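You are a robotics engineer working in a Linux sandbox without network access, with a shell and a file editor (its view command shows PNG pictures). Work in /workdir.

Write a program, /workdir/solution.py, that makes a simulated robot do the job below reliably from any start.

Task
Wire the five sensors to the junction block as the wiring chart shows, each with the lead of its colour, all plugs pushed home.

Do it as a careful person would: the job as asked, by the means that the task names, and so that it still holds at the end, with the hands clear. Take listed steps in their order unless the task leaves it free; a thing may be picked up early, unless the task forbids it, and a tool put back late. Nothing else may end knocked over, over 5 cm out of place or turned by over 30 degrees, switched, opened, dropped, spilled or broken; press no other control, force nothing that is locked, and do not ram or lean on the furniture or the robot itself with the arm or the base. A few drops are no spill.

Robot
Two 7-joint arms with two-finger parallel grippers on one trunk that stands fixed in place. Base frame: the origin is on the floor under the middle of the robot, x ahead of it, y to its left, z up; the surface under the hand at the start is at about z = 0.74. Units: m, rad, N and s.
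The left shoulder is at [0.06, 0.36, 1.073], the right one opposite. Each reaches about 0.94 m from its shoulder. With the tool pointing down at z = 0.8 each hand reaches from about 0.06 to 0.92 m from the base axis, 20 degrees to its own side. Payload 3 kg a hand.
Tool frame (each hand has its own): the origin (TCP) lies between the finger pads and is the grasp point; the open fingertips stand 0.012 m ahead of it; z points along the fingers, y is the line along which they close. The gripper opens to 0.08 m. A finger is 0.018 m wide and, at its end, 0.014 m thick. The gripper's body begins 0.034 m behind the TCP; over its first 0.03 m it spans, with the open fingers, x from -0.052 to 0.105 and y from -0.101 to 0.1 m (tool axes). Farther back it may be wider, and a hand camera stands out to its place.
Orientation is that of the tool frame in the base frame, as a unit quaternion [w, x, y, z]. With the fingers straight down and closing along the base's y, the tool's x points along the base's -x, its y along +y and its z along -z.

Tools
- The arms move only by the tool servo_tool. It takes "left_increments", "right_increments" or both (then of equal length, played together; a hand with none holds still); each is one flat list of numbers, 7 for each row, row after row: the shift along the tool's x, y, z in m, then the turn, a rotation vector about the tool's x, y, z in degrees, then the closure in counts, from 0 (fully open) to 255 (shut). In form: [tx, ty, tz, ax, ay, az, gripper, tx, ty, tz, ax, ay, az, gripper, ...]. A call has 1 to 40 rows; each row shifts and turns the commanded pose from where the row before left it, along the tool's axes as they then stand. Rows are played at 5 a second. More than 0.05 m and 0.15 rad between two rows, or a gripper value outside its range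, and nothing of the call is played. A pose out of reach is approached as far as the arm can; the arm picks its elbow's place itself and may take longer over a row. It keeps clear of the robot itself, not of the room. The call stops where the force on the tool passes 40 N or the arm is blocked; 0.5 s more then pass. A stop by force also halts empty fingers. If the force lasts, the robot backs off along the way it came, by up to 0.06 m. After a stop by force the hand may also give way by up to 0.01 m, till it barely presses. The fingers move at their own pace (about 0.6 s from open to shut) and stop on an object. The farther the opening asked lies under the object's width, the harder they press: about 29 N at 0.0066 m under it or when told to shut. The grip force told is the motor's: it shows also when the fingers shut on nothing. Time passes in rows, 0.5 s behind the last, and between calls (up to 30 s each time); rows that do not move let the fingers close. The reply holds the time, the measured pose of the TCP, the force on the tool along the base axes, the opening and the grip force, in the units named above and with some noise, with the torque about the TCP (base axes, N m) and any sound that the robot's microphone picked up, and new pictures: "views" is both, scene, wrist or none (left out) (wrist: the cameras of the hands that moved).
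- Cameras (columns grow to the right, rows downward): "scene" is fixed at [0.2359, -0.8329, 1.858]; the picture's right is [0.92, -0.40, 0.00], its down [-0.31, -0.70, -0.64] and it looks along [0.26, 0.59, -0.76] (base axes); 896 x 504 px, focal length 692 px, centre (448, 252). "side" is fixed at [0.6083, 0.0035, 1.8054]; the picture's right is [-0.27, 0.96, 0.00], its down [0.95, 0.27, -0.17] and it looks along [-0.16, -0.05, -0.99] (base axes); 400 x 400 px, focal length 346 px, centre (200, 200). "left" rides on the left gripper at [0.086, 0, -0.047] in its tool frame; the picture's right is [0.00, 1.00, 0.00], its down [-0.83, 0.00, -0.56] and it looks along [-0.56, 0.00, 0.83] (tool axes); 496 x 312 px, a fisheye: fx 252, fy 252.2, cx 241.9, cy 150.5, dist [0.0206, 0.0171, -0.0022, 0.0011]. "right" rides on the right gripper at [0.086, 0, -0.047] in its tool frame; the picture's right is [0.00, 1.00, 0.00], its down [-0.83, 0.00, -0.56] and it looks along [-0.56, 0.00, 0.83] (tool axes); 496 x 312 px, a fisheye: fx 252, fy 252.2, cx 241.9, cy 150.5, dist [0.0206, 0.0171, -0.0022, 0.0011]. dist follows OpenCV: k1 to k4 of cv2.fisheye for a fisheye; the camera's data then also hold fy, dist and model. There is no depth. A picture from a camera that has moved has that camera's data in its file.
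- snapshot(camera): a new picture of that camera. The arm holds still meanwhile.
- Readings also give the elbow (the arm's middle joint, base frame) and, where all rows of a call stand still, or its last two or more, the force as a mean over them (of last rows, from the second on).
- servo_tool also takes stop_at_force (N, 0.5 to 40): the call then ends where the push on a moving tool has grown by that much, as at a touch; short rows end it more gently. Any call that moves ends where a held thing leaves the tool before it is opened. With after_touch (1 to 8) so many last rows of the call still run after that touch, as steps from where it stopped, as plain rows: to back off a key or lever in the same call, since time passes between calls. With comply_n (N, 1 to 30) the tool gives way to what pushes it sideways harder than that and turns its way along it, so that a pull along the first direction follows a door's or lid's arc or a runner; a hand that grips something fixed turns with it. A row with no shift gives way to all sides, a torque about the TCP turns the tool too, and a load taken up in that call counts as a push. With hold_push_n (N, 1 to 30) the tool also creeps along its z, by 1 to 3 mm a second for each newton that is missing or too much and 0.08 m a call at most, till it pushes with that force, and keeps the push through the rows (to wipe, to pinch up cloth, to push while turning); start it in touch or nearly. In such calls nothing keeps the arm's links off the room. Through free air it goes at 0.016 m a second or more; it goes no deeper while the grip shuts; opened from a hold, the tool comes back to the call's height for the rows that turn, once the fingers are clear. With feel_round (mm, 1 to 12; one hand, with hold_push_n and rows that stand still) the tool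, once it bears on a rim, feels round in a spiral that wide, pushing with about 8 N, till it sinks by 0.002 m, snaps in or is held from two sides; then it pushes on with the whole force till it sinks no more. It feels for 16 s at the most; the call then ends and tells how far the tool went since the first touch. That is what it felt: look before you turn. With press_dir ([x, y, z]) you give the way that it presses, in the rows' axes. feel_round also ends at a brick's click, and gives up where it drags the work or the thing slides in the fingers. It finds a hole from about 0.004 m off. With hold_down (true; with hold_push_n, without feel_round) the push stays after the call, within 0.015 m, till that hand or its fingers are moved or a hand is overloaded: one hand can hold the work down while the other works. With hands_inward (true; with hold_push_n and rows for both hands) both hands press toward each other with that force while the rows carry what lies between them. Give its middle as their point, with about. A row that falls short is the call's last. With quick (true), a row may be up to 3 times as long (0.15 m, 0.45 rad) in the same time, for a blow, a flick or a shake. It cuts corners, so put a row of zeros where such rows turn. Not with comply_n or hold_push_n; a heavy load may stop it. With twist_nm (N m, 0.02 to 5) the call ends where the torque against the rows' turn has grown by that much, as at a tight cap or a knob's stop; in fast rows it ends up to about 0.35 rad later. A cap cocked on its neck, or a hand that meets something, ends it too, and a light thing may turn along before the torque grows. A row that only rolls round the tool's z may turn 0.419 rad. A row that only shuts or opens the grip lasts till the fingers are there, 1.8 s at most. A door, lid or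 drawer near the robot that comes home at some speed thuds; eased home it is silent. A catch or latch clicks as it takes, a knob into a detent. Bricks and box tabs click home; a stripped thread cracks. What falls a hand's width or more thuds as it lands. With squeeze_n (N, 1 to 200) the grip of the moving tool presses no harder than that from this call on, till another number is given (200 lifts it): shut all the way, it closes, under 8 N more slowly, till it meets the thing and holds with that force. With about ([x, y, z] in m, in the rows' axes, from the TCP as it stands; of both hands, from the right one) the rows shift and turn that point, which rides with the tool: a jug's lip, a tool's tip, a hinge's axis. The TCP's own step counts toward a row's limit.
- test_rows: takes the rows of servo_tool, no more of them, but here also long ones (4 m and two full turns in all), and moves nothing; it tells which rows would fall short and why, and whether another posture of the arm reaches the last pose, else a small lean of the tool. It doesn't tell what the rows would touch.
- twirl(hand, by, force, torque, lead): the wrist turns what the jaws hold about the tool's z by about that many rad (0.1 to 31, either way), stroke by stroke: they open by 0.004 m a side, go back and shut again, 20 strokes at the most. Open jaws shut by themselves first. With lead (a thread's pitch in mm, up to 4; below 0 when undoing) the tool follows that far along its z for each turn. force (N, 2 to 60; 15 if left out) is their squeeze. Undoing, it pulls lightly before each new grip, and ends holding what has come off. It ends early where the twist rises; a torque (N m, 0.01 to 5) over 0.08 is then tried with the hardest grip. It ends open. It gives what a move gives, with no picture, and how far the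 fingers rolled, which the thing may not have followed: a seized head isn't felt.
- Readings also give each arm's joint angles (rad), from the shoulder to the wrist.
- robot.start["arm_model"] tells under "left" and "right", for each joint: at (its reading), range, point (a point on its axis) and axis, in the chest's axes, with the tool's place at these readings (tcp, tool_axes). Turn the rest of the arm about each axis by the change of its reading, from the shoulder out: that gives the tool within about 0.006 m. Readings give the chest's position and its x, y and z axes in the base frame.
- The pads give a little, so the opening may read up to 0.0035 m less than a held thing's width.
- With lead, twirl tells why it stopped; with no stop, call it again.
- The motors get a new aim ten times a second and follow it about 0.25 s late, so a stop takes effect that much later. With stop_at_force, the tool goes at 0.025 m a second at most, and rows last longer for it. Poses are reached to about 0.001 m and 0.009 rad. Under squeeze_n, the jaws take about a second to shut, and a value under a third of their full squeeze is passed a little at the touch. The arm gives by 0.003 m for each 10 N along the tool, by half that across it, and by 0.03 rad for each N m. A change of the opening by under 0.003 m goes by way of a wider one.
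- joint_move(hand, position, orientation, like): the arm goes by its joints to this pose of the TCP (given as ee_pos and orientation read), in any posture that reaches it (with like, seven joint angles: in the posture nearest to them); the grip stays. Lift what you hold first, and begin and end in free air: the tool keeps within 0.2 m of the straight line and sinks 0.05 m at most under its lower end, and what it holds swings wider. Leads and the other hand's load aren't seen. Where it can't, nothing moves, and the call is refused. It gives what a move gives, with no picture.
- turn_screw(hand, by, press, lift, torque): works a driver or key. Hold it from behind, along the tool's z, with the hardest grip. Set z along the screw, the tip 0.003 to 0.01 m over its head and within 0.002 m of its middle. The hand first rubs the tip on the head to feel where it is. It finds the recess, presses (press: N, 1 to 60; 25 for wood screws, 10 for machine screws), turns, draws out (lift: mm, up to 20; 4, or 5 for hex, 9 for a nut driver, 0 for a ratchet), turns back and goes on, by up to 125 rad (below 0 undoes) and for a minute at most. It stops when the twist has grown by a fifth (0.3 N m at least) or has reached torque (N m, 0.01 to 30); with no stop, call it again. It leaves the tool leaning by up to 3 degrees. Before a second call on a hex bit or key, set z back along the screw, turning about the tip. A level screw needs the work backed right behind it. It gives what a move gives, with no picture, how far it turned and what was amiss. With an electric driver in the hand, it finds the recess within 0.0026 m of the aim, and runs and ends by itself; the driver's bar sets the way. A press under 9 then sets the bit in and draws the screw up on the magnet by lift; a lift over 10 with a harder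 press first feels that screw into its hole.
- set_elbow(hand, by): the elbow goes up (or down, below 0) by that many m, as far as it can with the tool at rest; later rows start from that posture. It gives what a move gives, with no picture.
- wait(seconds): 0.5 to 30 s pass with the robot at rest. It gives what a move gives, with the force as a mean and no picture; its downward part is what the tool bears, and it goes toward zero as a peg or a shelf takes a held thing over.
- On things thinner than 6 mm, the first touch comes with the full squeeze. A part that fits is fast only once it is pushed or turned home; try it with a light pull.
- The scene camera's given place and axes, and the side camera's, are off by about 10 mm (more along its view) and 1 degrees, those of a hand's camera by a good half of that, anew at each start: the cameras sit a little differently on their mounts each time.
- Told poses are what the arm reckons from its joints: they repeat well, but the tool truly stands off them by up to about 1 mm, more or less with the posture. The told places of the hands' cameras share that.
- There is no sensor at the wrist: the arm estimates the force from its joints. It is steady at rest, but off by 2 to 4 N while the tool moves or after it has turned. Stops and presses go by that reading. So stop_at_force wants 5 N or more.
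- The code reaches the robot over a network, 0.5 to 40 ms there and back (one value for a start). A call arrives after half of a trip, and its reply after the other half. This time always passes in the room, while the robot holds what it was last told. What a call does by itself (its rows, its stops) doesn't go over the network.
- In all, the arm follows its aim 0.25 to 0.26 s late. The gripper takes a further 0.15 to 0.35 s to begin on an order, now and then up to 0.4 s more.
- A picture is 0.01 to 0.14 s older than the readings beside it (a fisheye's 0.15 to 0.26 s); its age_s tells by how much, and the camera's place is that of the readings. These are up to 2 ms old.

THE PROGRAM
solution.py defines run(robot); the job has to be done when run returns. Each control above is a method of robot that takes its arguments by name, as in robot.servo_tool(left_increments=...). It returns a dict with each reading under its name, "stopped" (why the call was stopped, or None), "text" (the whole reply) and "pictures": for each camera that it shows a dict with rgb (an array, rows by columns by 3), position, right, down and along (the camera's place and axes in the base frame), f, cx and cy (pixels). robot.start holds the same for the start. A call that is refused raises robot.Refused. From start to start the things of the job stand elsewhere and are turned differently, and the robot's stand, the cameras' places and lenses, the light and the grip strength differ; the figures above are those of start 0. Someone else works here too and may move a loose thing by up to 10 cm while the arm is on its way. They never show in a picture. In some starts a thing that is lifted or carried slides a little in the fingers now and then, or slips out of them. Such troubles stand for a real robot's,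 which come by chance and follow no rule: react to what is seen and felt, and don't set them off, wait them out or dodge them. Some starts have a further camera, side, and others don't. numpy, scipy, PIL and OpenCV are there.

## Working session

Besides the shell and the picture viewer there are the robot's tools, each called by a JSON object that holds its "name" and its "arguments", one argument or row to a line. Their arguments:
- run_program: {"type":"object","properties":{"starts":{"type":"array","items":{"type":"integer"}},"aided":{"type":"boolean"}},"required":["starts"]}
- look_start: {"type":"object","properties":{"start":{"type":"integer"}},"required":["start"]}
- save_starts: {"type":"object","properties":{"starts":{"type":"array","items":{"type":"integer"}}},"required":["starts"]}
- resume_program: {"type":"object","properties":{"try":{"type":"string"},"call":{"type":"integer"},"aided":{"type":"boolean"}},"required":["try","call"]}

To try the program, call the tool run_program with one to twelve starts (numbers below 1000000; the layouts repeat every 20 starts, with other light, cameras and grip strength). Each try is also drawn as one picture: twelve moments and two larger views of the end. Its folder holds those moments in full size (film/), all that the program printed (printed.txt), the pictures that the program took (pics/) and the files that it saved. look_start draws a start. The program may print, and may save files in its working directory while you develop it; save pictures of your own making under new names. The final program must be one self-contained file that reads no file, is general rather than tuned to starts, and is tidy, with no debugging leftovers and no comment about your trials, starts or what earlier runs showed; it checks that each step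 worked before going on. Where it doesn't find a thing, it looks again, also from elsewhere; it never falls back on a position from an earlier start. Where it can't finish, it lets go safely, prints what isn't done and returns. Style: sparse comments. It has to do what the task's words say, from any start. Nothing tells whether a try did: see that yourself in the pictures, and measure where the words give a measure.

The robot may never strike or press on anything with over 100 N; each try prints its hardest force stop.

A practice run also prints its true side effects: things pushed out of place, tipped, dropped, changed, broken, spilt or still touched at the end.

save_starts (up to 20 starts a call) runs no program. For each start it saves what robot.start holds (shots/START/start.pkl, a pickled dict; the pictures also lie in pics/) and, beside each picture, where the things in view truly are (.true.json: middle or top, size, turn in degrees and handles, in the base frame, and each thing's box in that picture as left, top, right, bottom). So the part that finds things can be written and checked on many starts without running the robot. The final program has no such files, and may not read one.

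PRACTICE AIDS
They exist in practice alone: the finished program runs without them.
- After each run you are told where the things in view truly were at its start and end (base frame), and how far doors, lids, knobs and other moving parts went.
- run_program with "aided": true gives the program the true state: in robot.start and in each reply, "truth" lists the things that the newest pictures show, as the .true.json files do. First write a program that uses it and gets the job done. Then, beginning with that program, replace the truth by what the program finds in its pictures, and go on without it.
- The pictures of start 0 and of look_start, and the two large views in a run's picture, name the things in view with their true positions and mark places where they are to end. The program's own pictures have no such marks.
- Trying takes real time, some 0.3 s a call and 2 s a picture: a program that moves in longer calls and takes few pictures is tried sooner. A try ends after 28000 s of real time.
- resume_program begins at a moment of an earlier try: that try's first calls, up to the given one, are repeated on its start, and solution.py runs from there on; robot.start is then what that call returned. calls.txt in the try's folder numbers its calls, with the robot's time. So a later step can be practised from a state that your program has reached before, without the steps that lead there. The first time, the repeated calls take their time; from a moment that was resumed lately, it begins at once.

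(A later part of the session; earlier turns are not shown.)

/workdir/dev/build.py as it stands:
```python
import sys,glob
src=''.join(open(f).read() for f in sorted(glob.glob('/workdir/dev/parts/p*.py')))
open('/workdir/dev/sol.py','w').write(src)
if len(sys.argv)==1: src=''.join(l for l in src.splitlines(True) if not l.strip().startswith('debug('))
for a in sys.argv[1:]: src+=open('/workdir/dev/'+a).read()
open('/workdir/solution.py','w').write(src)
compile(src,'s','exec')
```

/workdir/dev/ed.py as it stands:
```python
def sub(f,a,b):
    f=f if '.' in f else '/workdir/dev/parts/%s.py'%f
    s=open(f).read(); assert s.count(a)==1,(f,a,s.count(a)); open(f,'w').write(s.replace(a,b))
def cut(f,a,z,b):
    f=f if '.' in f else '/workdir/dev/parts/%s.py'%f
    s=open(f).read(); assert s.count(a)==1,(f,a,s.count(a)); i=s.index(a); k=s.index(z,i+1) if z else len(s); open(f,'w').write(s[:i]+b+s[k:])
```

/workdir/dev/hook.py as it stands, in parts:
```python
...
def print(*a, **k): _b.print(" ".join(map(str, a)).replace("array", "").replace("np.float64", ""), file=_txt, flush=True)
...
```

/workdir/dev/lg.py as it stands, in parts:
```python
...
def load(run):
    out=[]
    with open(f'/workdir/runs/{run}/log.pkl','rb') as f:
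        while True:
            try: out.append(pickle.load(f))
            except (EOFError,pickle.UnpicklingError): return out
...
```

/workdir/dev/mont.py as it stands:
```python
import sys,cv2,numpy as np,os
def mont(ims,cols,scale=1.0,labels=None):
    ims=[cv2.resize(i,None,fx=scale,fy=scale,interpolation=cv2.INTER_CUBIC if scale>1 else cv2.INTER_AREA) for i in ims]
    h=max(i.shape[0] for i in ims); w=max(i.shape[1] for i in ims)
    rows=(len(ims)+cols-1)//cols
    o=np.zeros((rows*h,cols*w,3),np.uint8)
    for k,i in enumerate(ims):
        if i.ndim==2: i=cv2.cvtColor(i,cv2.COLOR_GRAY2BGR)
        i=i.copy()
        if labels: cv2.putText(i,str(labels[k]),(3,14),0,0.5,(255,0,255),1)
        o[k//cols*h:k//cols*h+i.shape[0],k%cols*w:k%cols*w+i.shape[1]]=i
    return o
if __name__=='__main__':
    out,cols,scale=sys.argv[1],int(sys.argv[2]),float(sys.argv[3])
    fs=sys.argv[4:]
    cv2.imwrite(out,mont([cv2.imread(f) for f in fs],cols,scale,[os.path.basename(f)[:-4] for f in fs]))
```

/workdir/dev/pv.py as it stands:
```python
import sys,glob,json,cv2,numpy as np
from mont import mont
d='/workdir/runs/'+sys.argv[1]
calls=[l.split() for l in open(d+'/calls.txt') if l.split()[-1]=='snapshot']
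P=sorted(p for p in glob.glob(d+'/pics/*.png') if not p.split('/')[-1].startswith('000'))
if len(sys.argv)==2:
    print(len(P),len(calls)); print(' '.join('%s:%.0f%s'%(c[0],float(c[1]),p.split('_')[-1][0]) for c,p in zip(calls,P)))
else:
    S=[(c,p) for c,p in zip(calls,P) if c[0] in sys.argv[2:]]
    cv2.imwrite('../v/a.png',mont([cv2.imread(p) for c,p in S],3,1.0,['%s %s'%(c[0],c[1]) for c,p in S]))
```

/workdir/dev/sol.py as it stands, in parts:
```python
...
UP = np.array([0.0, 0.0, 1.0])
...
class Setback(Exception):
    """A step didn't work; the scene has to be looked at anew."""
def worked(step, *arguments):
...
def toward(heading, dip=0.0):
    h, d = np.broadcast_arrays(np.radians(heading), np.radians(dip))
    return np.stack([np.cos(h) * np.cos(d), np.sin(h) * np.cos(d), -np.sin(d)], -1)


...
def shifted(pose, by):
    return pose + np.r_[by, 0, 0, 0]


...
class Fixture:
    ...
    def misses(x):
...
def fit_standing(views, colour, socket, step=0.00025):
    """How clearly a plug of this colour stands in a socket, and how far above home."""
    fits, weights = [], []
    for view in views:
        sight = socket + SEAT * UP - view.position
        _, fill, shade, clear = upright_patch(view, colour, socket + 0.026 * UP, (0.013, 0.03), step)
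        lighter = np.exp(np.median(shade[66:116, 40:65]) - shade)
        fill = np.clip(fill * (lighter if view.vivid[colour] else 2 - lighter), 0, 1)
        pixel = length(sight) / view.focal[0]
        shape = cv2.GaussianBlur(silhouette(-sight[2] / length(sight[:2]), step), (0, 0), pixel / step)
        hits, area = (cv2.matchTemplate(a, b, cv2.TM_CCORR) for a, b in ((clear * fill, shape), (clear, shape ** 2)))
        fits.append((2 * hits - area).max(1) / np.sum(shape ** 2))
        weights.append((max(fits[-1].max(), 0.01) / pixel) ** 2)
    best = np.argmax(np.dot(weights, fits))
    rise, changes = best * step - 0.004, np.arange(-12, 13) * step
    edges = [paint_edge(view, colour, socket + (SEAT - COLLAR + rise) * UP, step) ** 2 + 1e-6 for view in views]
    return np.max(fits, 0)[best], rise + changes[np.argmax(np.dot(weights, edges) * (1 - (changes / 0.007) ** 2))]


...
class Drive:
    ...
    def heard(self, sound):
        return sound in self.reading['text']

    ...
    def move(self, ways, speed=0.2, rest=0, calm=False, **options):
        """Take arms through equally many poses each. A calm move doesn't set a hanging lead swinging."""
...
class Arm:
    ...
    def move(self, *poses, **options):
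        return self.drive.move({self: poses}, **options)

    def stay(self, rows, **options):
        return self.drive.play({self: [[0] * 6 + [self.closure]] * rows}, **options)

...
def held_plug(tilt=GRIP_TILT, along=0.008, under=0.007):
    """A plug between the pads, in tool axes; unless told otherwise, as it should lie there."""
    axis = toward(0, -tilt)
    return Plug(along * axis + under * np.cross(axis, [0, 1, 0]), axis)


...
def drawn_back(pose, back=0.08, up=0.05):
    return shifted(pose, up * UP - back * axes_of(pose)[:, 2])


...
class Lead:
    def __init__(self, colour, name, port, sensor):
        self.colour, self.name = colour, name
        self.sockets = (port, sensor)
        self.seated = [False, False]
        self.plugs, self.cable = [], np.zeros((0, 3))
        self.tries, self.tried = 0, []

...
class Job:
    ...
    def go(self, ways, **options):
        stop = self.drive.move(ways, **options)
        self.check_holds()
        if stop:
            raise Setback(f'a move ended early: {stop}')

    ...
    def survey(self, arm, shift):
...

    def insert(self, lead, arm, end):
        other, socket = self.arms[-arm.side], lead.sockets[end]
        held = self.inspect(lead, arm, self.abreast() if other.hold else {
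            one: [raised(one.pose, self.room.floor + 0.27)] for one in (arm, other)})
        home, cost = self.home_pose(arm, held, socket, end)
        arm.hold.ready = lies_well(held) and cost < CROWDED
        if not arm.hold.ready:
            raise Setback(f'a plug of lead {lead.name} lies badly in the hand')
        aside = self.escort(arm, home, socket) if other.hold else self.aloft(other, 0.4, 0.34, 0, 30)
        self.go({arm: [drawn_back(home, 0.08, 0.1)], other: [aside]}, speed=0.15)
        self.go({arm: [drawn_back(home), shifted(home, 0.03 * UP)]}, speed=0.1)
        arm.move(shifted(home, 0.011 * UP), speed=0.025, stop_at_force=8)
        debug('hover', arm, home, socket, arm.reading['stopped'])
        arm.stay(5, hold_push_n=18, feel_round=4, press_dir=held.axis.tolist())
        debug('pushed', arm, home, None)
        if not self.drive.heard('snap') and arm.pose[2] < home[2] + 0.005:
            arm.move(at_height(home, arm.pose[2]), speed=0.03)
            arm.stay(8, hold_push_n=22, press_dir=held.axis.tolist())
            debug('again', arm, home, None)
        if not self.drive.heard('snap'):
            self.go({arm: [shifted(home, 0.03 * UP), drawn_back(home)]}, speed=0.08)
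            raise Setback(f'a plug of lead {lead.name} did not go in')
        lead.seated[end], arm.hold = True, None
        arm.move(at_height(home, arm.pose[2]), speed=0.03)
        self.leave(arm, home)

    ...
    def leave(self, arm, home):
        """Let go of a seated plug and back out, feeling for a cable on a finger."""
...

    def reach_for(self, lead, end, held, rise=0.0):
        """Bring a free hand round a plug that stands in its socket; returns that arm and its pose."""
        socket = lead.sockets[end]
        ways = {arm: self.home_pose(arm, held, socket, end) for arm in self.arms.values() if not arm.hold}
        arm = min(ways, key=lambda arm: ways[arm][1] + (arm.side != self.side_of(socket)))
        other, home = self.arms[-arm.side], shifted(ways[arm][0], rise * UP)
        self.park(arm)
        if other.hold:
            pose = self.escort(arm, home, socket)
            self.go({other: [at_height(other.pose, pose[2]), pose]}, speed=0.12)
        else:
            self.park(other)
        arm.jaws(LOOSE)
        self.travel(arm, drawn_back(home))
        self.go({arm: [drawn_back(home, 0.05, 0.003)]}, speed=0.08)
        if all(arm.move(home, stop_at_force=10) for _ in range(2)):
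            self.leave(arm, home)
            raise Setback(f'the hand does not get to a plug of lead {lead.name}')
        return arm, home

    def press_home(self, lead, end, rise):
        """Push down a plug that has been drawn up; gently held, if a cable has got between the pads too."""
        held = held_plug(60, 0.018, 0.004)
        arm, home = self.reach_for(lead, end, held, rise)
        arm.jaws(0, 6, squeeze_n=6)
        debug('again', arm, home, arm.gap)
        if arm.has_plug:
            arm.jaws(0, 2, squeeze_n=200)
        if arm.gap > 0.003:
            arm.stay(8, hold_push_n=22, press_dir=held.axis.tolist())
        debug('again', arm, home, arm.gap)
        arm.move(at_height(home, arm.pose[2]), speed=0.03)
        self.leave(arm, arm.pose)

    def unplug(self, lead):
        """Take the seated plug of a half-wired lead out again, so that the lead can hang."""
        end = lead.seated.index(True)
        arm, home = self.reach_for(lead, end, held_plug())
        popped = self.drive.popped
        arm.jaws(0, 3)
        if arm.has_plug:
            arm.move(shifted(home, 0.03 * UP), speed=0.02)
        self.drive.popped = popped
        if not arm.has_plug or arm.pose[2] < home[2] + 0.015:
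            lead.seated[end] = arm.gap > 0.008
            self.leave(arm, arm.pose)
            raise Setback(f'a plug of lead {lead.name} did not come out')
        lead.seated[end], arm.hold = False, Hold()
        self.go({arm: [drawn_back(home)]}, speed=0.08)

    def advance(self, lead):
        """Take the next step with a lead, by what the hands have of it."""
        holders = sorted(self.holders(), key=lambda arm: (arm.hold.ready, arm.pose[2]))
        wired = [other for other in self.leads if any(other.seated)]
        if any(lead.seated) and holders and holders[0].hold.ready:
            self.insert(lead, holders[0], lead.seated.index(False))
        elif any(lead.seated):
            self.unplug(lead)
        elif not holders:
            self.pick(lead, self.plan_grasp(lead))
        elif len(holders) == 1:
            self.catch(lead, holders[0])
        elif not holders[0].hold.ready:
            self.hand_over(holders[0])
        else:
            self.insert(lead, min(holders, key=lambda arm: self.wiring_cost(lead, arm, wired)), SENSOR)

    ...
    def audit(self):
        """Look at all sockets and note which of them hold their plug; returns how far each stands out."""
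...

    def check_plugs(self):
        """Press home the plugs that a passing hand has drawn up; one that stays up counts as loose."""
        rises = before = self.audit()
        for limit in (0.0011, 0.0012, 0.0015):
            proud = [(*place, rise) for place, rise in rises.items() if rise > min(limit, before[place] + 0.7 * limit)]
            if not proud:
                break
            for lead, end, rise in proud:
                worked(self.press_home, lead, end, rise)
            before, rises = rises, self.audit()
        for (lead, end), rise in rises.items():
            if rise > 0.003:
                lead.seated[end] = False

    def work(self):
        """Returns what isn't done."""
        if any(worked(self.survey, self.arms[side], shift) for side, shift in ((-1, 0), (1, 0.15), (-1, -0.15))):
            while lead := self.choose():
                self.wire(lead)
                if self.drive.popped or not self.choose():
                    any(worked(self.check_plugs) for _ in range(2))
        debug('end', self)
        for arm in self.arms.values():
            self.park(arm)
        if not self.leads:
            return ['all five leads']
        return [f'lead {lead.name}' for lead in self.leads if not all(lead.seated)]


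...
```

```bash
cd /workdir/dev; rm -f A.pkl B.pkl; cat > e.py <<'EOF'
from ed import *
sub('p3',"""    return np.max(fits, 0)[best], rise + changes[np.argmax(np.dot(weights, edges) * (1 - (changes / 0.007) ** 2))]
""","""    change = changes[np.argmax(np.dot(weights, edges) * (1 - (changes / 0.007) ** 2))]
    # An edge much higher than the whole outline suggests is that of a cable in front.
    return np.max(fits, 0)[best], max(rise + min(change, 0.0012), -0.001)
""")
cut('p7',"    def check_plugs(self):","    def work(self):",'''    def check_plugs(self):
        """Press home the plugs that a passing hand has drawn up; one that can't be pressed counts as loose."""
        rises = before = self.audit()
        pressed = []
        for limit in (0.0011, 0.0013, 0.002):
            proud = [place for place, rise in rises.items() if rise > min(limit, before[place] + 0.7 * limit)]
            if not proud:
                break
            pressed = [place for place in proud if worked(self.press_home, *place, rises[place])]
            before, rises = rises, self.audit()
        for (lead, end), rise in rises.items():
            if rise > 0.003 and (lead, end) not in pressed:
                lead.seated[end] = worked(self.press_home, lead, end, rise)

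''')
sub('p7',"""        if arm.gap > 0.003:
            arm.stay(8""","""        gripped = arm.gap > 0.003
        if gripped:
            arm.stay(8""")
sub('p7',"""        self.leave(arm, arm.pose)

    def unplug""","""        self.leave(arm, arm.pose)
        if not gripped:
            raise Setback(f'the hand finds no plug of lead {lead.name} to press')

    def unplug""")
EOF
python3 e.py; python3 pv.py 040_start254 258 268 282 285 299 350;  python3 mkres.py 040_start254 00033 'j.wire = None
for _ in range(4):
    print("try", worked(j.advance, G))
    if G.seated[1]: break'
```

```text
Traceback (most recent call last):
  File "/workdir/dev/mkres.py", line 4, in <module>
    log=load(sys.argv[1]); c=[x for x in log if x['kind']=='cal'][0]
  File "/workdir/dev/lg.py", line 9, in load
    with open(f'/workdir/runs/{run}/log.pkl','rb') as f:
         ~~~~^^^^^^^^^^^^^^^^^^^^^^^^^^^^^^^^^^^^^
FileNotFoundError: [Errno 2] No such file or directory: '/workdir/runs/040_start254/log.pkl'
```

View /workdir/v/a.png

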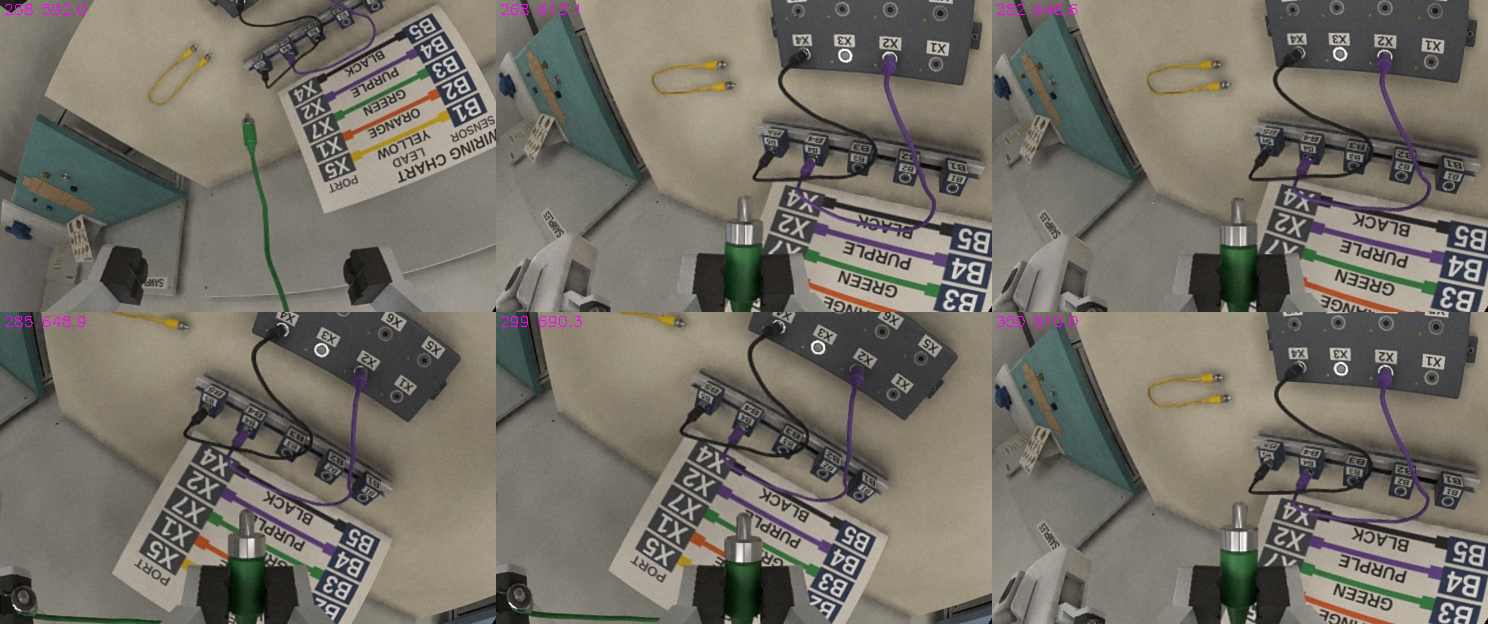

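{"name": "resume_program", "arguments": {
  "try": "040_start254",
  "call": 272,
  "aided": true
}}

```text
start 254: the program ran to its end; ended at 2997 s after 1068 calls; force stops 0; side effects: none; picture: runs/041_start254/film.png
truly, at the start (base frame, m): yellow lead middle [0.583, -0.387, 0.743]; yellow plug middle [0.544, -0.28, 0.747], turned -175.0 degrees; yellow plug middle [0.592, -0.273, 0.747], turned 10.0 degrees; orange lead middle [0.414, 0.249, 0.743]; orange plug middle [0.373, 0.142, 0.747], turned 167.0 degrees; orange plug middle [0.421, 0.135, 0.747], turned -6.0 degrees; green lead middle [0.696, 0.289, 0.743]; green plug middle [0.676, 0.176, 0.747], turned -13.0 degrees; green plug middle [0.722, 0.179, 0.747], turned 157.0 degrees; purple lead middle [0.467, -0.398, 0.743]; purple plug middle [0.428, -0.291, 0.747], turned -175.0 degrees; purple plug middle [0.475, -0.284, 0.747], turned 10.0 degrees; black lead middle [0.667, 0.239, 0.745]; black plug middle [0.581, 0.166, 0.747], turned -39.0 degrees; black plug middle [0.618, 0.134, 0.747], turned -33.0 degrees
truly, at the end (base frame, m): yellow lead middle [0.57, 0.058, 0.895]; yellow plug middle [0.662, 0.07, 0.813], turned -161.0 degrees; yellow plug middle [0.482, 0.022, 0.787], turned -11.0 degrees; orange lead middle [0.586, -0.012, 0.898]; orange plug middle [0.532, 0.022, 0.787], turned -112.0 degrees; orange plug middle [0.662, 0.01, 0.815], turned 102.0 degrees; green lead middle [0.566, -0.06, 0.897]; green plug middle [0.662, -0.05, 0.813], turned 119.0 degrees; green plug middle [0.483, -0.074, 0.788], turned 108.0 degrees; purple lead middle [0.623, -0.013, 0.826]; purple plug middle [0.662, -0.109, 0.814], turned 141.0 degrees; purple plug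 middle [0.532, -0.026, 0.787], turned 32.0 degrees; black lead middle [0.627, -0.093, 0.808]; black plug middle [0.533, -0.121, 0.788], turned 121.0 degrees; black plug middle [0.662, -0.171, 0.814], turned -33.0 degrees
Setback: a move ended early: an arm fell short
Setback: the hand got no hold of lead B5 to X4
Setback: a move ended early: an arm fell short
Setback: the hand got no hold of lead B5 to X4
Setback: the hand got no hold of lead B5 to X4
Setback: a move ended early: an arm fell short
Setback: the hand got no hold of lead B5 to X4
Setback: lead B5 to X4 has moved
Setback: lead B5 to X4 has moved
Setback: a move ended early: an arm fell short
Setback: a move ended early: an arm fell short
Setback: lead B5 to X4 has moved
Setback: the hand got no hold of lead B3 to X7
Setback: the hand got no hold of lead B3 to X7
Setback: the hand got no hold of lead B3 to X7
Not done: lead B5 to X4
```

```bash
cd /workdir/dev; cat > res.py <<'EOF'


def run(robot):
    j = Job(robot)
    j.survey(j.arms[-1], 0)
EOF
python3 build.py res.py hook.py dbg.py && echo built
```

```text
built
```

{"name": "resume_program", "arguments": {
  "try": "040_start254",
  "call": 1
}}

```text
start 254: the program ran to its end; ended at 69 s after 40 calls; force stops 0; side effects: none; picture: runs/042_start254/film.png
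truly, at the start (base frame, m): yellow lead middle [0.583, -0.387, 0.743]; yellow plug middle [0.544, -0.28, 0.747], turned -175.0 degrees; yellow plug middle [0.592, -0.273, 0.747], turned 10.0 degrees; orange lead middle [0.414, 0.249, 0.743]; orange plug middle [0.373, 0.142, 0.747], turned 167.0 degrees; orange plug middle [0.421, 0.135, 0.747], turned -6.0 degrees; green lead middle [0.696, 0.289, 0.743]; green plug middle [0.676, 0.176, 0.747], turned -13.0 degrees; green plug middle [0.722, 0.179, 0.747], turned 157.0 degrees; purple lead middle [0.467, -0.398, 0.743]; purple plug middle [0.428, -0.291, 0.747], turned -175.0 degrees; purple plug middle [0.475, -0.284, 0.747], turned 10.0 degrees; black lead middle [0.667, 0.239, 0.745]; black plug middle [0.581, 0.166, 0.747], turned -39.0 degrees; black plug middle [0.618, 0.134, 0.747], turned -33.0 degrees
truly, at the end (base frame, m): yellow lead middle [0.583, -0.387, 0.743]; yellow plug middle [0.544, -0.28, 0.747], turned -175.0 degrees; yellow plug middle [0.592, -0.273, 0.747], turned 10.0 degrees; orange lead middle [0.414, 0.249, 0.743]; orange plug middle [0.373, 0.142, 0.747], turned 167.0 degrees; orange plug middle [0.421, 0.135, 0.747], turned -6.0 degrees; green lead middle [0.696, 0.289, 0.743]; green plug middle [0.676, 0.176, 0.747], turned -13.0 degrees; green plug middle [0.722, 0.179, 0.747], turned 157.0 degrees; purple lead middle [0.467, -0.398, 0.743]; purple plug middle [0.428, -0.291, 0.747], turned -175.0 degrees; purple plug middle [0.475, -0.284, 0.747], turned 10.0 degrees; black lead middle [0.667, 0.239, 0.745]; black plug middle [0.581, 0.166, 0.747], turned -39.0 degrees; black plug middle [0.618, 0.134, 0.747], turned -33.0 degrees; wiring chart middle [0.859, 0.007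, 0.873], turned -88.0 degrees
```

```bash
cd /workdir/dev; python3 mkres.py 042_start254 00033 'globals()["_LEAD"] = G
for _ in range(3):
    print("try", worked(j.advance, G))
    if G.seated[1]: break' && tail -n +1 res.py | head -5
```

```text
def run(robot):
    j = Job(robot)
    mounts = {'right': [0.0014715186148388923, 0.002394176804904207, 0.003040686281533522, -0.0030993466562204016, 0.004341470252956775, 0.00038428053461496875, -2.2153585962245762e-05, 0.0006173979170058229, -6.722829319264266e-05], 'left': [-0.0022465840724040335, -0.0032789659585605447, 0.008100322367318587, 0.0037700124650167743, 0.003798021416061349, -0.006693870540704712, 2.2643392510670345e-05, -0.0006176563236588244, 1.532547702815825e-05]}
```

{"name": "resume_program", "arguments": {
  "try": "040_start254",
  "call": 272,
  "aided": true
}}

```text
start 254: the program ran to its end; ended at 717 s after 45 calls; force stops 0; side effects: sw green lead a is still touched; sw green lead b is still touched; picture: runs/043_start254/film.png
truly, at the start (base frame, m): yellow lead middle [0.583, -0.387, 0.743]; yellow plug middle [0.544, -0.28, 0.747], turned -175.0 degrees; yellow plug middle [0.592, -0.273, 0.747], turned 10.0 degrees; orange lead middle [0.414, 0.249, 0.743]; orange plug middle [0.373, 0.142, 0.747], turned 167.0 degrees; orange plug middle [0.421, 0.135, 0.747], turned -6.0 degrees; green lead middle [0.696, 0.289, 0.743]; green plug middle [0.676, 0.176, 0.747], turned -13.0 degrees; green plug middle [0.722, 0.179, 0.747], turned 157.0 degrees; purple lead middle [0.467, -0.398, 0.743]; purple plug middle [0.428, -0.291, 0.747], turned -175.0 degrees; purple plug middle [0.475, -0.284, 0.747], turned 10.0 degrees; black lead middle [0.667, 0.239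, 0.745]; black plug middle [0.581, 0.166, 0.747], turned -39.0 degrees; black plug middle [0.618, 0.134, 0.747], turned -33.0 degrees
truly, at the end (base frame, m): yellow lead middle [0.584, -0.387, 0.743]; yellow plug middle [0.555, -0.279, 0.747], turned 10.0 degrees; yellow plug middle [0.592, -0.273, 0.747], turned 9.0 degrees; orange lead middle [0.414, 0.249, 0.743]; orange plug middle [0.373, 0.142, 0.747], turned 167.0 degrees; orange plug middle [0.421, 0.135, 0.747], turned -6.0 degrees; green lead middle [0.664, -0.087, 1.029]; green plug middle [0.575, -0.202, 0.997], turned 23.0 degrees; green plug middle [0.682, 0.006, 0.909], turned -99.0 degrees; purple lead middle [0.637, -0.018, 0.835]; purple plug middle [0.662, -0.11, 0.813], turned 65.0 degrees; purple plug middle [0.533, -0.026, 0.787], turned -15.0 degrees; black lead middle [0.62, -0.095, 0.826]; black plug middle [0.532, -0.122, 0.787], turned 120.0 degrees; black plug middle [0.662, -0.169, 0.813], turned -34.0 degrees; wiring chart middle [0.859, 0.007, 0.873], turned -88.0 degrees
```

```bash
cd /workdir/dev; cut -c1-250 ../runs/043_start254/out.txt; python3 - <<'EOF'
from lg import *
log=load('043_start254')
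for e in log:
    if e['kind']=='call' and 7<e['n']<17:
        print(e['n'],e['name'],{k:v for k,v in e['kw'].items() if k!='press_dir'},np.round(e['last'].get('left_ee_pos',0),4),e['last'].get('left_force'),[(x['centre'],x['tilt']) for x in e['out'].get('truth') or [] if x['name']=='green plug' and x['centre'][2]<0.9])
EOF
```

```text
0 t=0 survey [0 0 0 0] [ 0.5073 -0.0502  0.0479] 0.7404244282952639 ['B1 to X5', 'B2 to X1', 'B3 to X7', 'B4 to X2', 'B5 to X4'] [([-0. ,  0.6, -0.1]), ([ 0. , -0.6,  0. ])]
7 t=624 held 0.39 along -8.9 under 8.5 tilt 41.0 [-0.6 -0.1  0.6] 12.9
7 t=624 insertion left [ 70. -49.] 2.3
10 t=634 hover [-0.3 -1.2  0.4] [3] None
12 t=644 pushed [-0.6 -0.4  4. ] [-1.7 -0.7  3.7] None
14 t=647 again [ 0.6 -0.3  1.1] [-3.8  0.4 20.8] None
Setback: a plug of lead B3 to X7 did not go in
try False
22 t=658 held 0.38 along -7.7 under 8.5 tilt 41.0 [-0.2 -0.4  1.1] 12.9
22 t=658 insertion left [ 70. -49.] 2.3
25 t=668 hover [-0.4 -0.7  0.4] [0] None
27 t=678 pushed [-0.2  1.6  3.2] [ 0.8 -1.9  3.4] None
29 t=682 again [0.5 0.1 2.3] [-5.2  2.3 21.4] None
Setback: a plug of lead B3 to X7 did not go in
try False
37 t=693 held 0.38 along -7.6 under 8.0 tilt 43.6 [-0.1 -0.3 -0.3] 12.9
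37 t=693 insertion left [ 70. -46.] 2.3
40 t=703 hover [ 0.3 -0.7  1. ] [5] None
42 t=711 pushed [ 1.  -1.2  3.8] [-1.5 -1.2  1.5] None
44 t=714 again [ 0.4 -1.5  3.2] [-6.8 -2.4 21.4] None
Setback: a plug of lead B3 to X7 did not go in
try False
8 servo_tool {'left_increments': 18, 'right_increments': 18} [0.6858 0.0159 0.9754] [2.8, -5.2, 5.9] []
9 servo_tool {'left_increments': 10} [ 0.6638 -0.0416  0.8537] [4.4, -4.1, 7.3] [([0.661, -0.049, 0.845], 3)]
10 servo_tool {'left_increments': 6, 'stop_at_force': 8} [ 0.6656 -0.0416  0.8343] [1.1, -0.2, 0.2] [([0.663, -0.049, 0.825], 3)]
11 snapshot {'camera': 'scene'} [ 0.6656 -0.0416  0.8343] [1.1, -0.2, 0.2] [([0.663, -0.049, 0.825], 3)]
12 servo_tool {'left_increments': 5, 'hold_push_n': 18, 'feel_round': 4} [ 0.6645 -0.0419  0.8273] [-1.7, -0.7, 3.7] [([0.662, -0.05, 0.819], 1)]
13 servo_tool {'left_increments': 1} [ 0.6649 -0.0424  0.8273] [-0.8, -2.7, 3.7] [([0.662, -0.05, 0.819], 1)]
14 servo_tool {'left_increments': 8, 'hold_push_n': 22} [ 0.6657 -0.0418  0.8244] [-3.8, 0.4, 20.8] [([0.663, -0.05, 0.817], 1)]
15 servo_tool {'left_increments': 10} [0.6849 0.0151 0.9164] [0.1, -2.5, 0.2] []
16 servo_tool {'left_increments': 24, 'right_increments': 24} [ 0.5348 -0.0514  1.0196] [-3.6, 3.5, -6.0] []
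```

```bash
cd /workdir/dev; cat > e.py <<'EOF'
from ed import *
sub('p7',"""        self.go({arm: [drawn_back(home), shifted(home, 0.03 * UP)]}, speed=0.1)
        arm.move(shifted(home, 0.011 * UP), speed=0.025, stop_at_force=8)
""","""        self.hover(arm, home, lead.misses[end])
""")
sub('p7',"    def insert(self, lead, arm, end):",'''    def hover(self, arm, home, misses):
        """Bring a plug just over its socket; after a miss from the side, to brush away a cable that lies there."""
        sweep = 0.014 * toward(self.room.heading + 135 * (misses - 1)) * (misses > 0)
        self.go({arm: [drawn_back(shifted(home, -sweep)), shifted(home, 0.03 * UP - sweep)]}, speed=0.1)
        if misses:
            arm.move(*(shifted(home, 0.012 * UP + by) for by in (-sweep, sweep)), speed=0.025, stop_at_force=10)
        arm.move(shifted(home, 0.011 * UP), speed=0.025, stop_at_force=12 if misses else 8)

    def insert(self, lead, arm, end):''')
sub('p7',"""        if not self.drive.heard('snap'):
            self.go(""","""        if not self.drive.heard('snap'):
            lead.misses[end] += 1
            self.go(""")
sub('p6',"        self.seated = [False, False]\n","        self.seated, self.misses = [False, False], [0, 0]\n")
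EOF
python3 e.py && python3 mkres.py 042_start254 00033 'globals()["_LEAD"] = G
for _ in range(5):
    print("try", worked(j.advance, G))
    if G.seated[1]: break' && echo built
```

```text
built
```

{"name": "resume_program", "arguments": {
  "try": "040_start254",
  "call": 272,
  "aided": true
}}

```text
start 254: the program ran to its end; ended at 708 s after 37 calls; force stops 0; side effects: sw green lead a is still touched; picture: runs/044_start254/film.png
truly, at the start (base frame, m): yellow lead middle [0.583, -0.387, 0.743]; yellow plug middle [0.544, -0.28, 0.747], turned -175.0 degrees; yellow plug middle [0.592, -0.273, 0.747], turned 10.0 degrees; orange lead middle [0.414, 0.249, 0.743]; orange plug middle [0.373, 0.142, 0.747], turned 167.0 degrees; orange plug middle [0.421, 0.135, 0.747], turned -6.0 degrees; green lead middle [0.696, 0.289, 0.743]; green plug middle [0.676, 0.176, 0.747], turned -13.0 degrees; green plug middle [0.722, 0.179, 0.747], turned 157.0 degrees; purple lead middle [0.467, -0.398, 0.743]; purple plug middle [0.428, -0.291, 0.747], turned -175.0 degrees; purple plug middle [0.475, -0.284, 0.747], turned 10.0 degrees; black lead middle [0.667, 0.239, 0.745]; black plug middle [0.581, 0.166, 0.747], turned -39.0 degrees; black plug middle [0.618, 0.134, 0.747], turned -33.0 degrees
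truly, at the end (base frame, m): yellow lead middle [0.584, -0.387, 0.743]; yellow plug middle [0.555, -0.279, 0.747], turned 10.0 degrees; yellow plug middle [0.592, -0.273, 0.747], turned 9.0 degrees; orange lead middle [0.414, 0.249, 0.743]; orange plug middle [0.373, 0.142, 0.747], turned 167.0 degrees; orange plug middle [0.421, 0.135, 0.747], turned -6.0 degrees; green lead middle [0.654, -0.099, 0.974]; green plug middle [0.575, -0.202, 0.997], turned 17.0 degrees; green plug middle [0.661, -0.05, 0.814], turned -97.0 degrees; purple lead middle [0.637, -0.017, 0.848]; purple plug middle [0.662, -0.11, 0.813], turned 64.0 degrees; purple plug middle [0.533, -0.026, 0.787], turned -15.0 degrees; black lead middle [0.624, -0.086, 0.836]; black plug middle [0.533, -0.121, 0.789], turned 122.0 degrees; black plug middle [0.662, -0.17, 0.815], turned -37.0 degrees; wiring chart middle [0.859, 0.007, 0.873], turned -88.0 degrees
```

```bash
cd /workdir/dev; cut -c1-200 ../runs/044_start254/out.txt
```

```text
0 t=0 survey [0 0 0 0] [ 0.5073 -0.0502  0.0479] 0.7404244282952639 ['B1 to X5', 'B2 to X1', 'B3 to X7', 'B4 to X2', 'B5 to X4'] [([-0. ,  0.6, -0.1]), ([ 0. , -0.6,  0. ])]
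7 t=624 held 0.38 along -8.9 under 8.4 tilt 41.4 [-0.1 -0.2  0.6] 12.9
7 t=624 insertion left [ 70. -49.] 2.3
10 t=634 hover [ 0.4 -0.6  0. ] [1] None
12 t=642 pushed [-0.5  0.7  4.2] [-2.2 -0.9  1.7] None
14 t=644 again [0.8 0.4 0.6] [-6.   1.9 21.6] None
Setback: a plug of lead B3 to X7 did not go in
try False
22 t=656 held 0.37 along -7.4 under 8.2 tilt 44.0 [-0.5 -0.   0.5] 12.9
22 t=656 insertion left [ 70. -46.] 2.3
26 t=668 hover [-0.2 -1.2  0.1] [1] None
28 t=679 pushed [-2.1 -1.3  3.5] [-0.2 -0.2  2. ] None
   [30 t=682] heard: snap
30 t=682 again [-0.6 -1.5 -1.3] [-8.1  1.8 21.8] None
   [33 t=688] stopped in row 17 (left hand): the force on the tool changed by as much as was asked; the commanded pose now lies on the row's line, as far along as the tool got
33 t=688 caught [0.0108 0.0286 0.0209] [-1.7 -4.7  0.3]
   [34 t=692] stopped in row 14 (left hand): the force on the tool changed by as much as was asked; the commanded pose now lies on the row's line, as far along as the tool got
34 t=692 caught [0.0108 0.0339 0.0514] [ 0.5 -1.4 -2.2]
try True
```

```bash
cd /workdir/dev; python3 mkres.py 042_start254 00033 'globals()["_LEAD"] = G; G.misses = [2, 2]
for _ in range(7):
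    print("try", worked(j.advance, G))
    if all(G.seated): break' && echo built
```

```text
built
```

{"name": "resume_program", "arguments": {
  "try": "040_start254",
  "call": 272,
  "aided": true
}}

```text
start 254: the program ran to its end; ended at 737 s after 53 calls; force stops 0; side effects: none; picture: runs/045_start254/film.png
truly, at the start (base frame, m): yellow lead middle [0.583, -0.387, 0.743]; yellow plug middle [0.544, -0.28, 0.747], turned -175.0 degrees; yellow plug middle [0.592, -0.273, 0.747], turned 10.0 degrees; orange lead middle [0.414, 0.249, 0.743]; orange plug middle [0.373, 0.142, 0.747], turned 167.0 degrees; orange plug middle [0.421, 0.135, 0.747], turned -6.0 degrees; green lead middle [0.696, 0.289, 0.743]; green plug middle [0.676, 0.176, 0.747], turned -13.0 degrees; green plug middle [0.722, 0.179, 0.747], turned 157.0 degrees; purple lead middle [0.467, -0.398, 0.743]; purple plug middle [0.428, -0.291, 0.747], turned -175.0 degrees; purple plug middle [0.475, -0.284, 0.747], turned 10.0 degrees; black lead middle [0.667, 0.239, 0.745]; black plug middle [0.581, 0.166, 0.747], turned -39.0 degrees; black plug middle [0.618, 0.134, 0.747], turned -33.0 degrees
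truly, at the end (base frame, m): yellow lead middle [0.584, -0.387, 0.743]; yellow plug middle [0.555, -0.279, 0.747], turned 10.0 degrees; yellow plug middle [0.592, -0.273, 0.747], turned 9.0 degrees; orange lead middle [0.414, 0.249, 0.743]; orange plug middle [0.373, 0.142, 0.747], turned 167.0 degrees; orange plug middle [0.421, 0.135, 0.747], turned -6.0 degrees; green lead middle [0.579, -0.094, 0.89]; green plug middle [0.483, -0.074, 0.787], turned -73.0 degrees; green plug middle [0.662, -0.05, 0.813], turned -99.0 degrees; purple lead middle [0.637, -0.018, 0.836]; purple plug middle [0.662, -0.11, 0.813], turned 64.0 degrees; purple plug middle [0.533, -0.026, 0.787], turned -15.0 degrees; black lead middle [0.616, -0.094, 0.825]; black plug middle [0.532, -0.122, 0.787], turned 120.0 degrees; black plug middle [0.662, -0.169, 0.813], turned -34.0 degrees
```

```bash
cd /workdir/dev; cut -c1-160 ../runs/045_start254/out.txt; awk '$1>=607 && $1<=618 || $1>=352 && $1<=368' ../runs/040_start254/calls.txt | awk '{printf "%s:%s ",$1,$2}'
```

```text
0 t=0 survey [0 0 0 0] [ 0.5073 -0.0502  0.0479] 0.7404244282952639 ['B1 to X5', 'B2 to X1', 'B3 to X7', 'B4 to X2', 'B5 to X4'] [([-0. ,  0.6, -0.1]), ([ 0. , 
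7 t=624 held 0.40 along -9.0 under 8.4 tilt 41.4 [ 0.3 -0.8  0.5] 12.9
7 t=624 insertion left [ 70. -49.] 2.3
11 t=637 hover [-0.  -0.6 -0.4] [1] None
13 t=644 pushed [-0.4  0.6  2.2] [0.1 0.4 2.2] None
15 t=647 again [ 0.5 -0.3  1.4] [-5.9  3.8 22.3] None
Setback: a plug of lead B3 to X7 did not go in
try False
23 t=658 held 0.40 along -7.9 under 8.4 tilt 41.4 [ 0.4 -0.7  0.2] 12.9
23 t=658 insertion left [ 70. -49.] 2.3
27 t=671 hover [ 0.5 -0.4  0.4] [1] None
29 t=677 pushed [0.1 1.  1.7] [ 0.1 -3.1  0.5] None
   [31 t=680] heard: snap
31 t=680 again [-0.3 -0.3 -1. ] [-6.8  0.2 22.3] None
   [34 t=684] stopped in row 3 (left hand): the force on the tool changed by as much as was asked; the commanded pose now lies on the row's line, as far along a
34 t=684 caught [ 0.0006 -0.0002 -0.0051] [-0.2 -1.2  2.2]
try True
43 t=705 held 0.47 along -8.0 under 8.5 tilt 42.9 [ 0.3 -0.4 -0.9] 12.9
43 t=705 insertion right [145. -47.] 0.8
47 t=717 hover [-0.5  0.   0.6] [1] None
   [49 t=721] heard: snap
49 t=721 pushed [-0.6  1.1 -1. ] [-1.3 -0.3  1.1] None
try True
352:812.2 353:812.2 354:812.2 355:817.8 356:820.3 357:822.0 358:831.1 359:832.0 360:834.2 361:834.9 362:836.6 363:841.1 364:843.9 365:847.6 366:856.2 367:860.3 368:864.2 607:1440.0 608:1445.9 609:1447.5 610:1452.2 611:1454.2 612:1456.8 613:1458.3 614:1460.8 615:1462.9 616:1470.1 617:1475.1 618:1475.1 
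```

```bash
cd /workdir/dev; python3 mkres.py 042_start254 33333 'j.check_plugs()
j.work()' && echo built
```

```text
built
```

{"name": "resume_program", "arguments": {
  "try": "040_start254",
  "call": 509,
  "aided": true
}}

```text
start 254: the program ran to its end; ended at 1445 s after 98 calls; force stops 0; side effects: none; picture: runs/046_start254/film.png
truly, at the start (base frame, m): yellow lead middle [0.583, -0.387, 0.743]; yellow plug middle [0.544, -0.28, 0.747], turned -175.0 degrees; yellow plug middle [0.592, -0.273, 0.747], turned 10.0 degrees; orange lead middle [0.414, 0.249, 0.743]; orange plug middle [0.373, 0.142, 0.747], turned 167.0 degrees; orange plug middle [0.421, 0.135, 0.747], turned -6.0 degrees; green lead middle [0.696, 0.289, 0.743]; green plug middle [0.676, 0.176, 0.747], turned -13.0 degrees; green plug middle [0.722, 0.179, 0.747], turned 157.0 degrees; purple lead middle [0.467, -0.398, 0.743]; purple plug middle [0.428, -0.291, 0.747], turned -175.0 degrees; purple plug middle [0.475, -0.284, 0.747], turned 10.0 degrees; black lead middle [0.667, 0.239, 0.745]; black plug middle [0.581, 0.166, 0.747], turned -39.0 degrees; black plug middle [0.618, 0.134, 0.747], turned -33.0 degrees
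truly, at the end (base frame, m): yellow lead middle [0.562, 0.08, 0.859]; yellow plug middle [0.662, 0.07, 0.814], turned -162.0 degrees; yellow plug middle [0.482, 0.022, 0.787], turned -18.0 degrees; orange lead middle [0.586, -0.013, 0.895]; orange plug middle [0.532, 0.022, 0.787], turned -124.0 degrees; orange plug middle [0.662, 0.01, 0.813], turned 103.0 degrees; green lead middle [0.586, -0.105, 0.848]; green plug middle [0.482, -0.074, 0.788], turned 1.0 degrees; green plug middle [0.663, -0.047, 0.818], turned -100.0 degrees; purple lead middle [0.636, -0.023, 0.821]; purple plug middle [0.662, -0.11, 0.813], turned 65.0 degrees; purple plug middle [0.533, -0.026, 0.787], turned -15.0 degrees; black lead middle [0.623, -0.095, 0.824]; black plug middle [0.532, -0.122, 0.787], turned 120.0 degrees; black plug middle [0.662, -0.169, 0.813], turned -34.0 degrees
97 t=1440 seated 10 tries [0, 0, 0, 0, 0]
```

```bash
cd /workdir/dev; cut -c1-180 ../runs/046_start254/out.txt
```

```text
0 t=0 survey [0 0 0 0] [ 0.5073 -0.0502  0.0479] 0.7404244282952639 ['B1 to X5', 'B2 to X1', 'B3 to X7', 'B4 to X2', 'B5 to X4'] [([-0. ,  0.6, -0.1]), ([ 0. , -0.6,  0. ])]
14 t=1225 audit y0+ 0.99 0.0 | y1+ 0.95 0.5 | o0+ 0.97 3.8 | o1+ 0.96 -0.0 | g0+ 0.88 0.3 | g1+ 1.03 6.2 | p0+ 1.04 0.0 | p1+ 1.01 0.5 | b0+ 0.72 0.2 | b1+ 0.77 1.2
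14 t=1225 insertion right [160. -30.] 2.6
14 t=1225 insertion left [ 80. -30.] 3.3
19 t=1244 again [0.4 0.2 0.5] [-1.5  1.8 -0.7] 0.0131
   [21 t=1248] heard: snap
21 t=1248 again [ 0.7  0.4 -2. ] [-8.2  3.5 22.6] 0.012
25 t=1265 insertion right [245. -30.] 0.7
25 t=1265 insertion left [115. -30.] 0.7
30 t=1281 again [0.2 0.1 0.4] [0.9 1.2 2.6] 0.0131
32 t=1285 again [ 2.2  2.4 -1. ] [ 0.   3.8 22.6] 0.0122
49 t=1322 audit y0+ 1.03 -0.2 | y1+ 1.06 0.8 | o0+ 0.98 0.0 | o1+ 0.99 0.5 | g0+ 0.89 -0.0 | g1+ 0.94 5.3 | p0+ 1.03 0.0 | p1+ 0.94 -0.8 | b0+ 0.79 -0.3 | b1+ 0.76 0.3
49 t=1322 insertion right [245. -30.] 0.7
49 t=1322 insertion left [115. -30.] 0.7
54 t=1340 again [ 0.2 -0.2 -0.1] [ 0.8 -1.   0.1] 0.0131
56 t=1343 again [ 1.6  1.8 -1.5] [-1.2  1.5 20.6] 0.0122
73 t=1380 audit y0+ 0.99 -0.2 | y1+ 1.05 0.5 | o0+ 1.00 0.2 | o1+ 1.00 0.5 | g0+ 0.91 0.3 | g1+ 1.09 5.5 | p0+ 1.05 0.0 | p1+ 0.89 -0.2 | b0+ 0.84 -0.1 | b1+ 0.76 0.5
73 t=1380 insertion right [245. -30.] 0.7
73 t=1380 insertion left [115. -30.] 0.7
78 t=1400 again [-0.1 -0.9 -0.4] [-0.5 -1.3  0.8] 0.0131
80 t=1403 again [ 1.2  1.  -2.7] [-4.6 -0.3 21.7] 0.0124
97 t=1440 audit y0+ 0.99 -0.2 | y1+ 1.06 0.5 | o0+ 0.99 -0.0 | o1+ 1.01 0.5 | g0+ 0.88 0.0 | g1+ 1.10 6.0 | p0+ 1.04 0.0 | p1+ 0.89 -0.8 | b0+ 0.73 -0.1 | b1+ 0.75 0.7
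97 t=1440 END 10 97 t=1440
```

```bash
cd /workdir/dev; cat > e.py <<'EOF'
from ed import *
sub('p7',"""one that can't be pressed counts as loose.""","""one that stays up has to go in anew.""")
sub('p7',"""            if rise > 0.003 and (lead, end) not in pressed:
                lead.seated[end] = worked(self.press_home, lead, end, rise)
""","""            if rise > (0.0042 if (lead, end) in pressed else 0.003):
                lead.seated[end], lead.stuck[end] = False, rise
                lead.misses[end] += 1
            lead.tries += not lead.seated[end]
""")
sub('p7',"""                lead.misses[end] += 1
            lead.tries += not lead.seated[end]
""","""                lead.misses[end] += 1
                lead.tries += 1
""")
sub('p6',"        self.seated, self.misses = [False, False], [0, 0]\n","        self.seated, self.misses, self.stuck = [False, False], [0, 0], {}\n")
sub('p7','''    def unplug(self, lead):
        """Take the seated plug of a half-wired lead out again, so that the lead can hang."""
        end = lead.seated.index(True)
        arm, home = self.reach_for(lead, end, held_plug())
''','''    def unplug(self, lead, end, rise=0.0):
        """Take a plug out of its socket again."""
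        arm, home = self.reach_for(lead, end, held_plug(), rise)
''')
sub('p7',"def reach_for(self, lead, end, held, rise=0.0):","def reach_for(self, lead, end, held, rise):")
sub('p7',"""        elif any(lead.seated):
            self.unplug(lead)
""","""        elif lead.stuck:
            self.unplug(lead, *lead.stuck.popitem())
        elif any(lead.seated):
            self.unplug(lead, lead.seated.index(True))
""")
EOF
python3 e.py && python3 mkres.py 042_start254 33333 'globals()["_LEAD"] = G
j.check_plugs()
j.work()' && echo built
```

```text
built
```

```bash
cd /workdir/dev && ls; ls parts; wc -l parts/*; tail -30 /workdir/solution.py
```

```text
A3.pkl
B3.pkl
au.py
base.py
build.py
cam.py
dbg.py
dg.py
e.py
ed.py
exp1.py
exp2.py
exp3.py
exp4.py
final_040.py
fm.py
fp.py
fz.py
hook.py
jj.py
lay.py
lg.py
mkres.py
mont.py
o.py
o.sh
old.py
parts
parts_v1
parts_v2
parts_v3
parts_v4
parts_v5
pj.py
pv.py
q.py
res.py
show.py
sol.py
t.py
t2.py
t3.py
t4.py
t5.py
t6.py
t7.py
t8.py
t9.py
zz.py
p1.py
p2.py
p3.py
p4.py
p5.py
p6.py
p7.py
  252 parts/p1.py
  224 parts/p2.py
  322 parts/p3.py
  177 parts/p4.py
   85 parts/p5.py
  190 parts/p6.py
  660 parts/p7.py
 1910 total
        print(t, kind, '%.2f' % a[1].score, 'off', _mm(a[1].centre - a[2]).round(), 'sw %.0f tilt %.0f@%.0f' % (1000 * a[3], np.degrees(np.arccos(-a[1].axis[2])), bearing(a[1].axis) % 360))
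        note('dangling', n=REC.n, colour=a[0].colour, near=a[2], centre=a[1].centre, score=a[1].score)
    elif kind == 'catching':
        if REC.truth:
            a[1].look(); p = a[1].pose; T = (_true(a[0].colour) - p[:3]) @ spin(UP, np.radians(p[3]))
            print(t, kind, *_mm(T[length(T) < 0.1]).round())
    elif kind == 'releasing': print(t, kind, a[0].read('force').round(), a[1].read('force').round())
    elif kind in ('down', 'again', 'pushed'):
        print(t, kind, _mm((a[0].pose - a[1])[:3]), a[0].read('force'), a[2])
    elif kind == 'closed': print(t, kind, _mm(a[0].gap), a[0].read('grip_force'))
    elif kind == 'hang':
        T = _true(a[0].colour, True); p = a[1].pose
        print(t, kind, _loc(p[:3]), *_mm((T - p[:3]) @ spin(UP, np.radians(p[3]))).round())
    elif kind == 'held':
        p = a[1].pose; R = axes_of(p); h = a[2]; T = (_true(a[0].colour) - p[:3]) @ R
        print(t, kind, '%.2f' % h.score, 'along %.1f under %.1f tilt %.1f' % (-1000 * h.centre @ h.axis, 1000 * h.centre @ np.cross(h.axis, [0, 1, 0]), np.degrees(np.arctan2(h.axis[2], h.axis[0]))), _err(h.centre, T), _mm(a[1].gap))
        note('held', n=REC.n, colour=a[0].colour, pose=p, gap=a[1].gap, centre=h.centre, axis=h.axis, score=h.score)
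    elif kind == 'hover':
        T = _true(_LEAD.colour, True); want = a[2] + SEAT * UP + (a[0].pose - a[1])[:3]
        tilt = [x['tilt'] for x in (REC.truth or []) if x['name'].endswith('plug') and length(x['centre'] - want) < 0.02]
        print(t, kind, _err(want, T), tilt, a[3])
    elif kind == 'setback':
        print(t, 'SETBACK', NAMES[a[1].colour], *[_loc(q) for q in _true(a[1].colour, True)], 'hands', *[(_loc(x.pose[:3]), _mm(x.gap)) for x in a[0].arms.values()])
    elif kind == 'aside': print(t, kind, _loc(a[0][:3]), a[0][3:].round(), '%.1f level %.2f' % (a[1], a[2] - 0.74))
    elif kind == 'audit': _AUD.append('%s%d%s %.2f %.1f' % (NAMES[a[0].colour][0], a[1], '+' if a[0].seated[a[1]] else '-', a[2], 1000 * a[3]))
    elif kind == 'audited': print(t, 'audit', ' | '.join(_AUD)); _AUD.clear()
    elif kind == 'end':
        j = a[0]
        _b.print(t, 'seated', sum(sum(l.seated) for l in a[0].leads), 'tries', [l.tries for l in a[0].leads]); print(t, 'END', sum(sum(l.seated) for l in a[0].leads), t)
    else: print(t, kind, *a)
```

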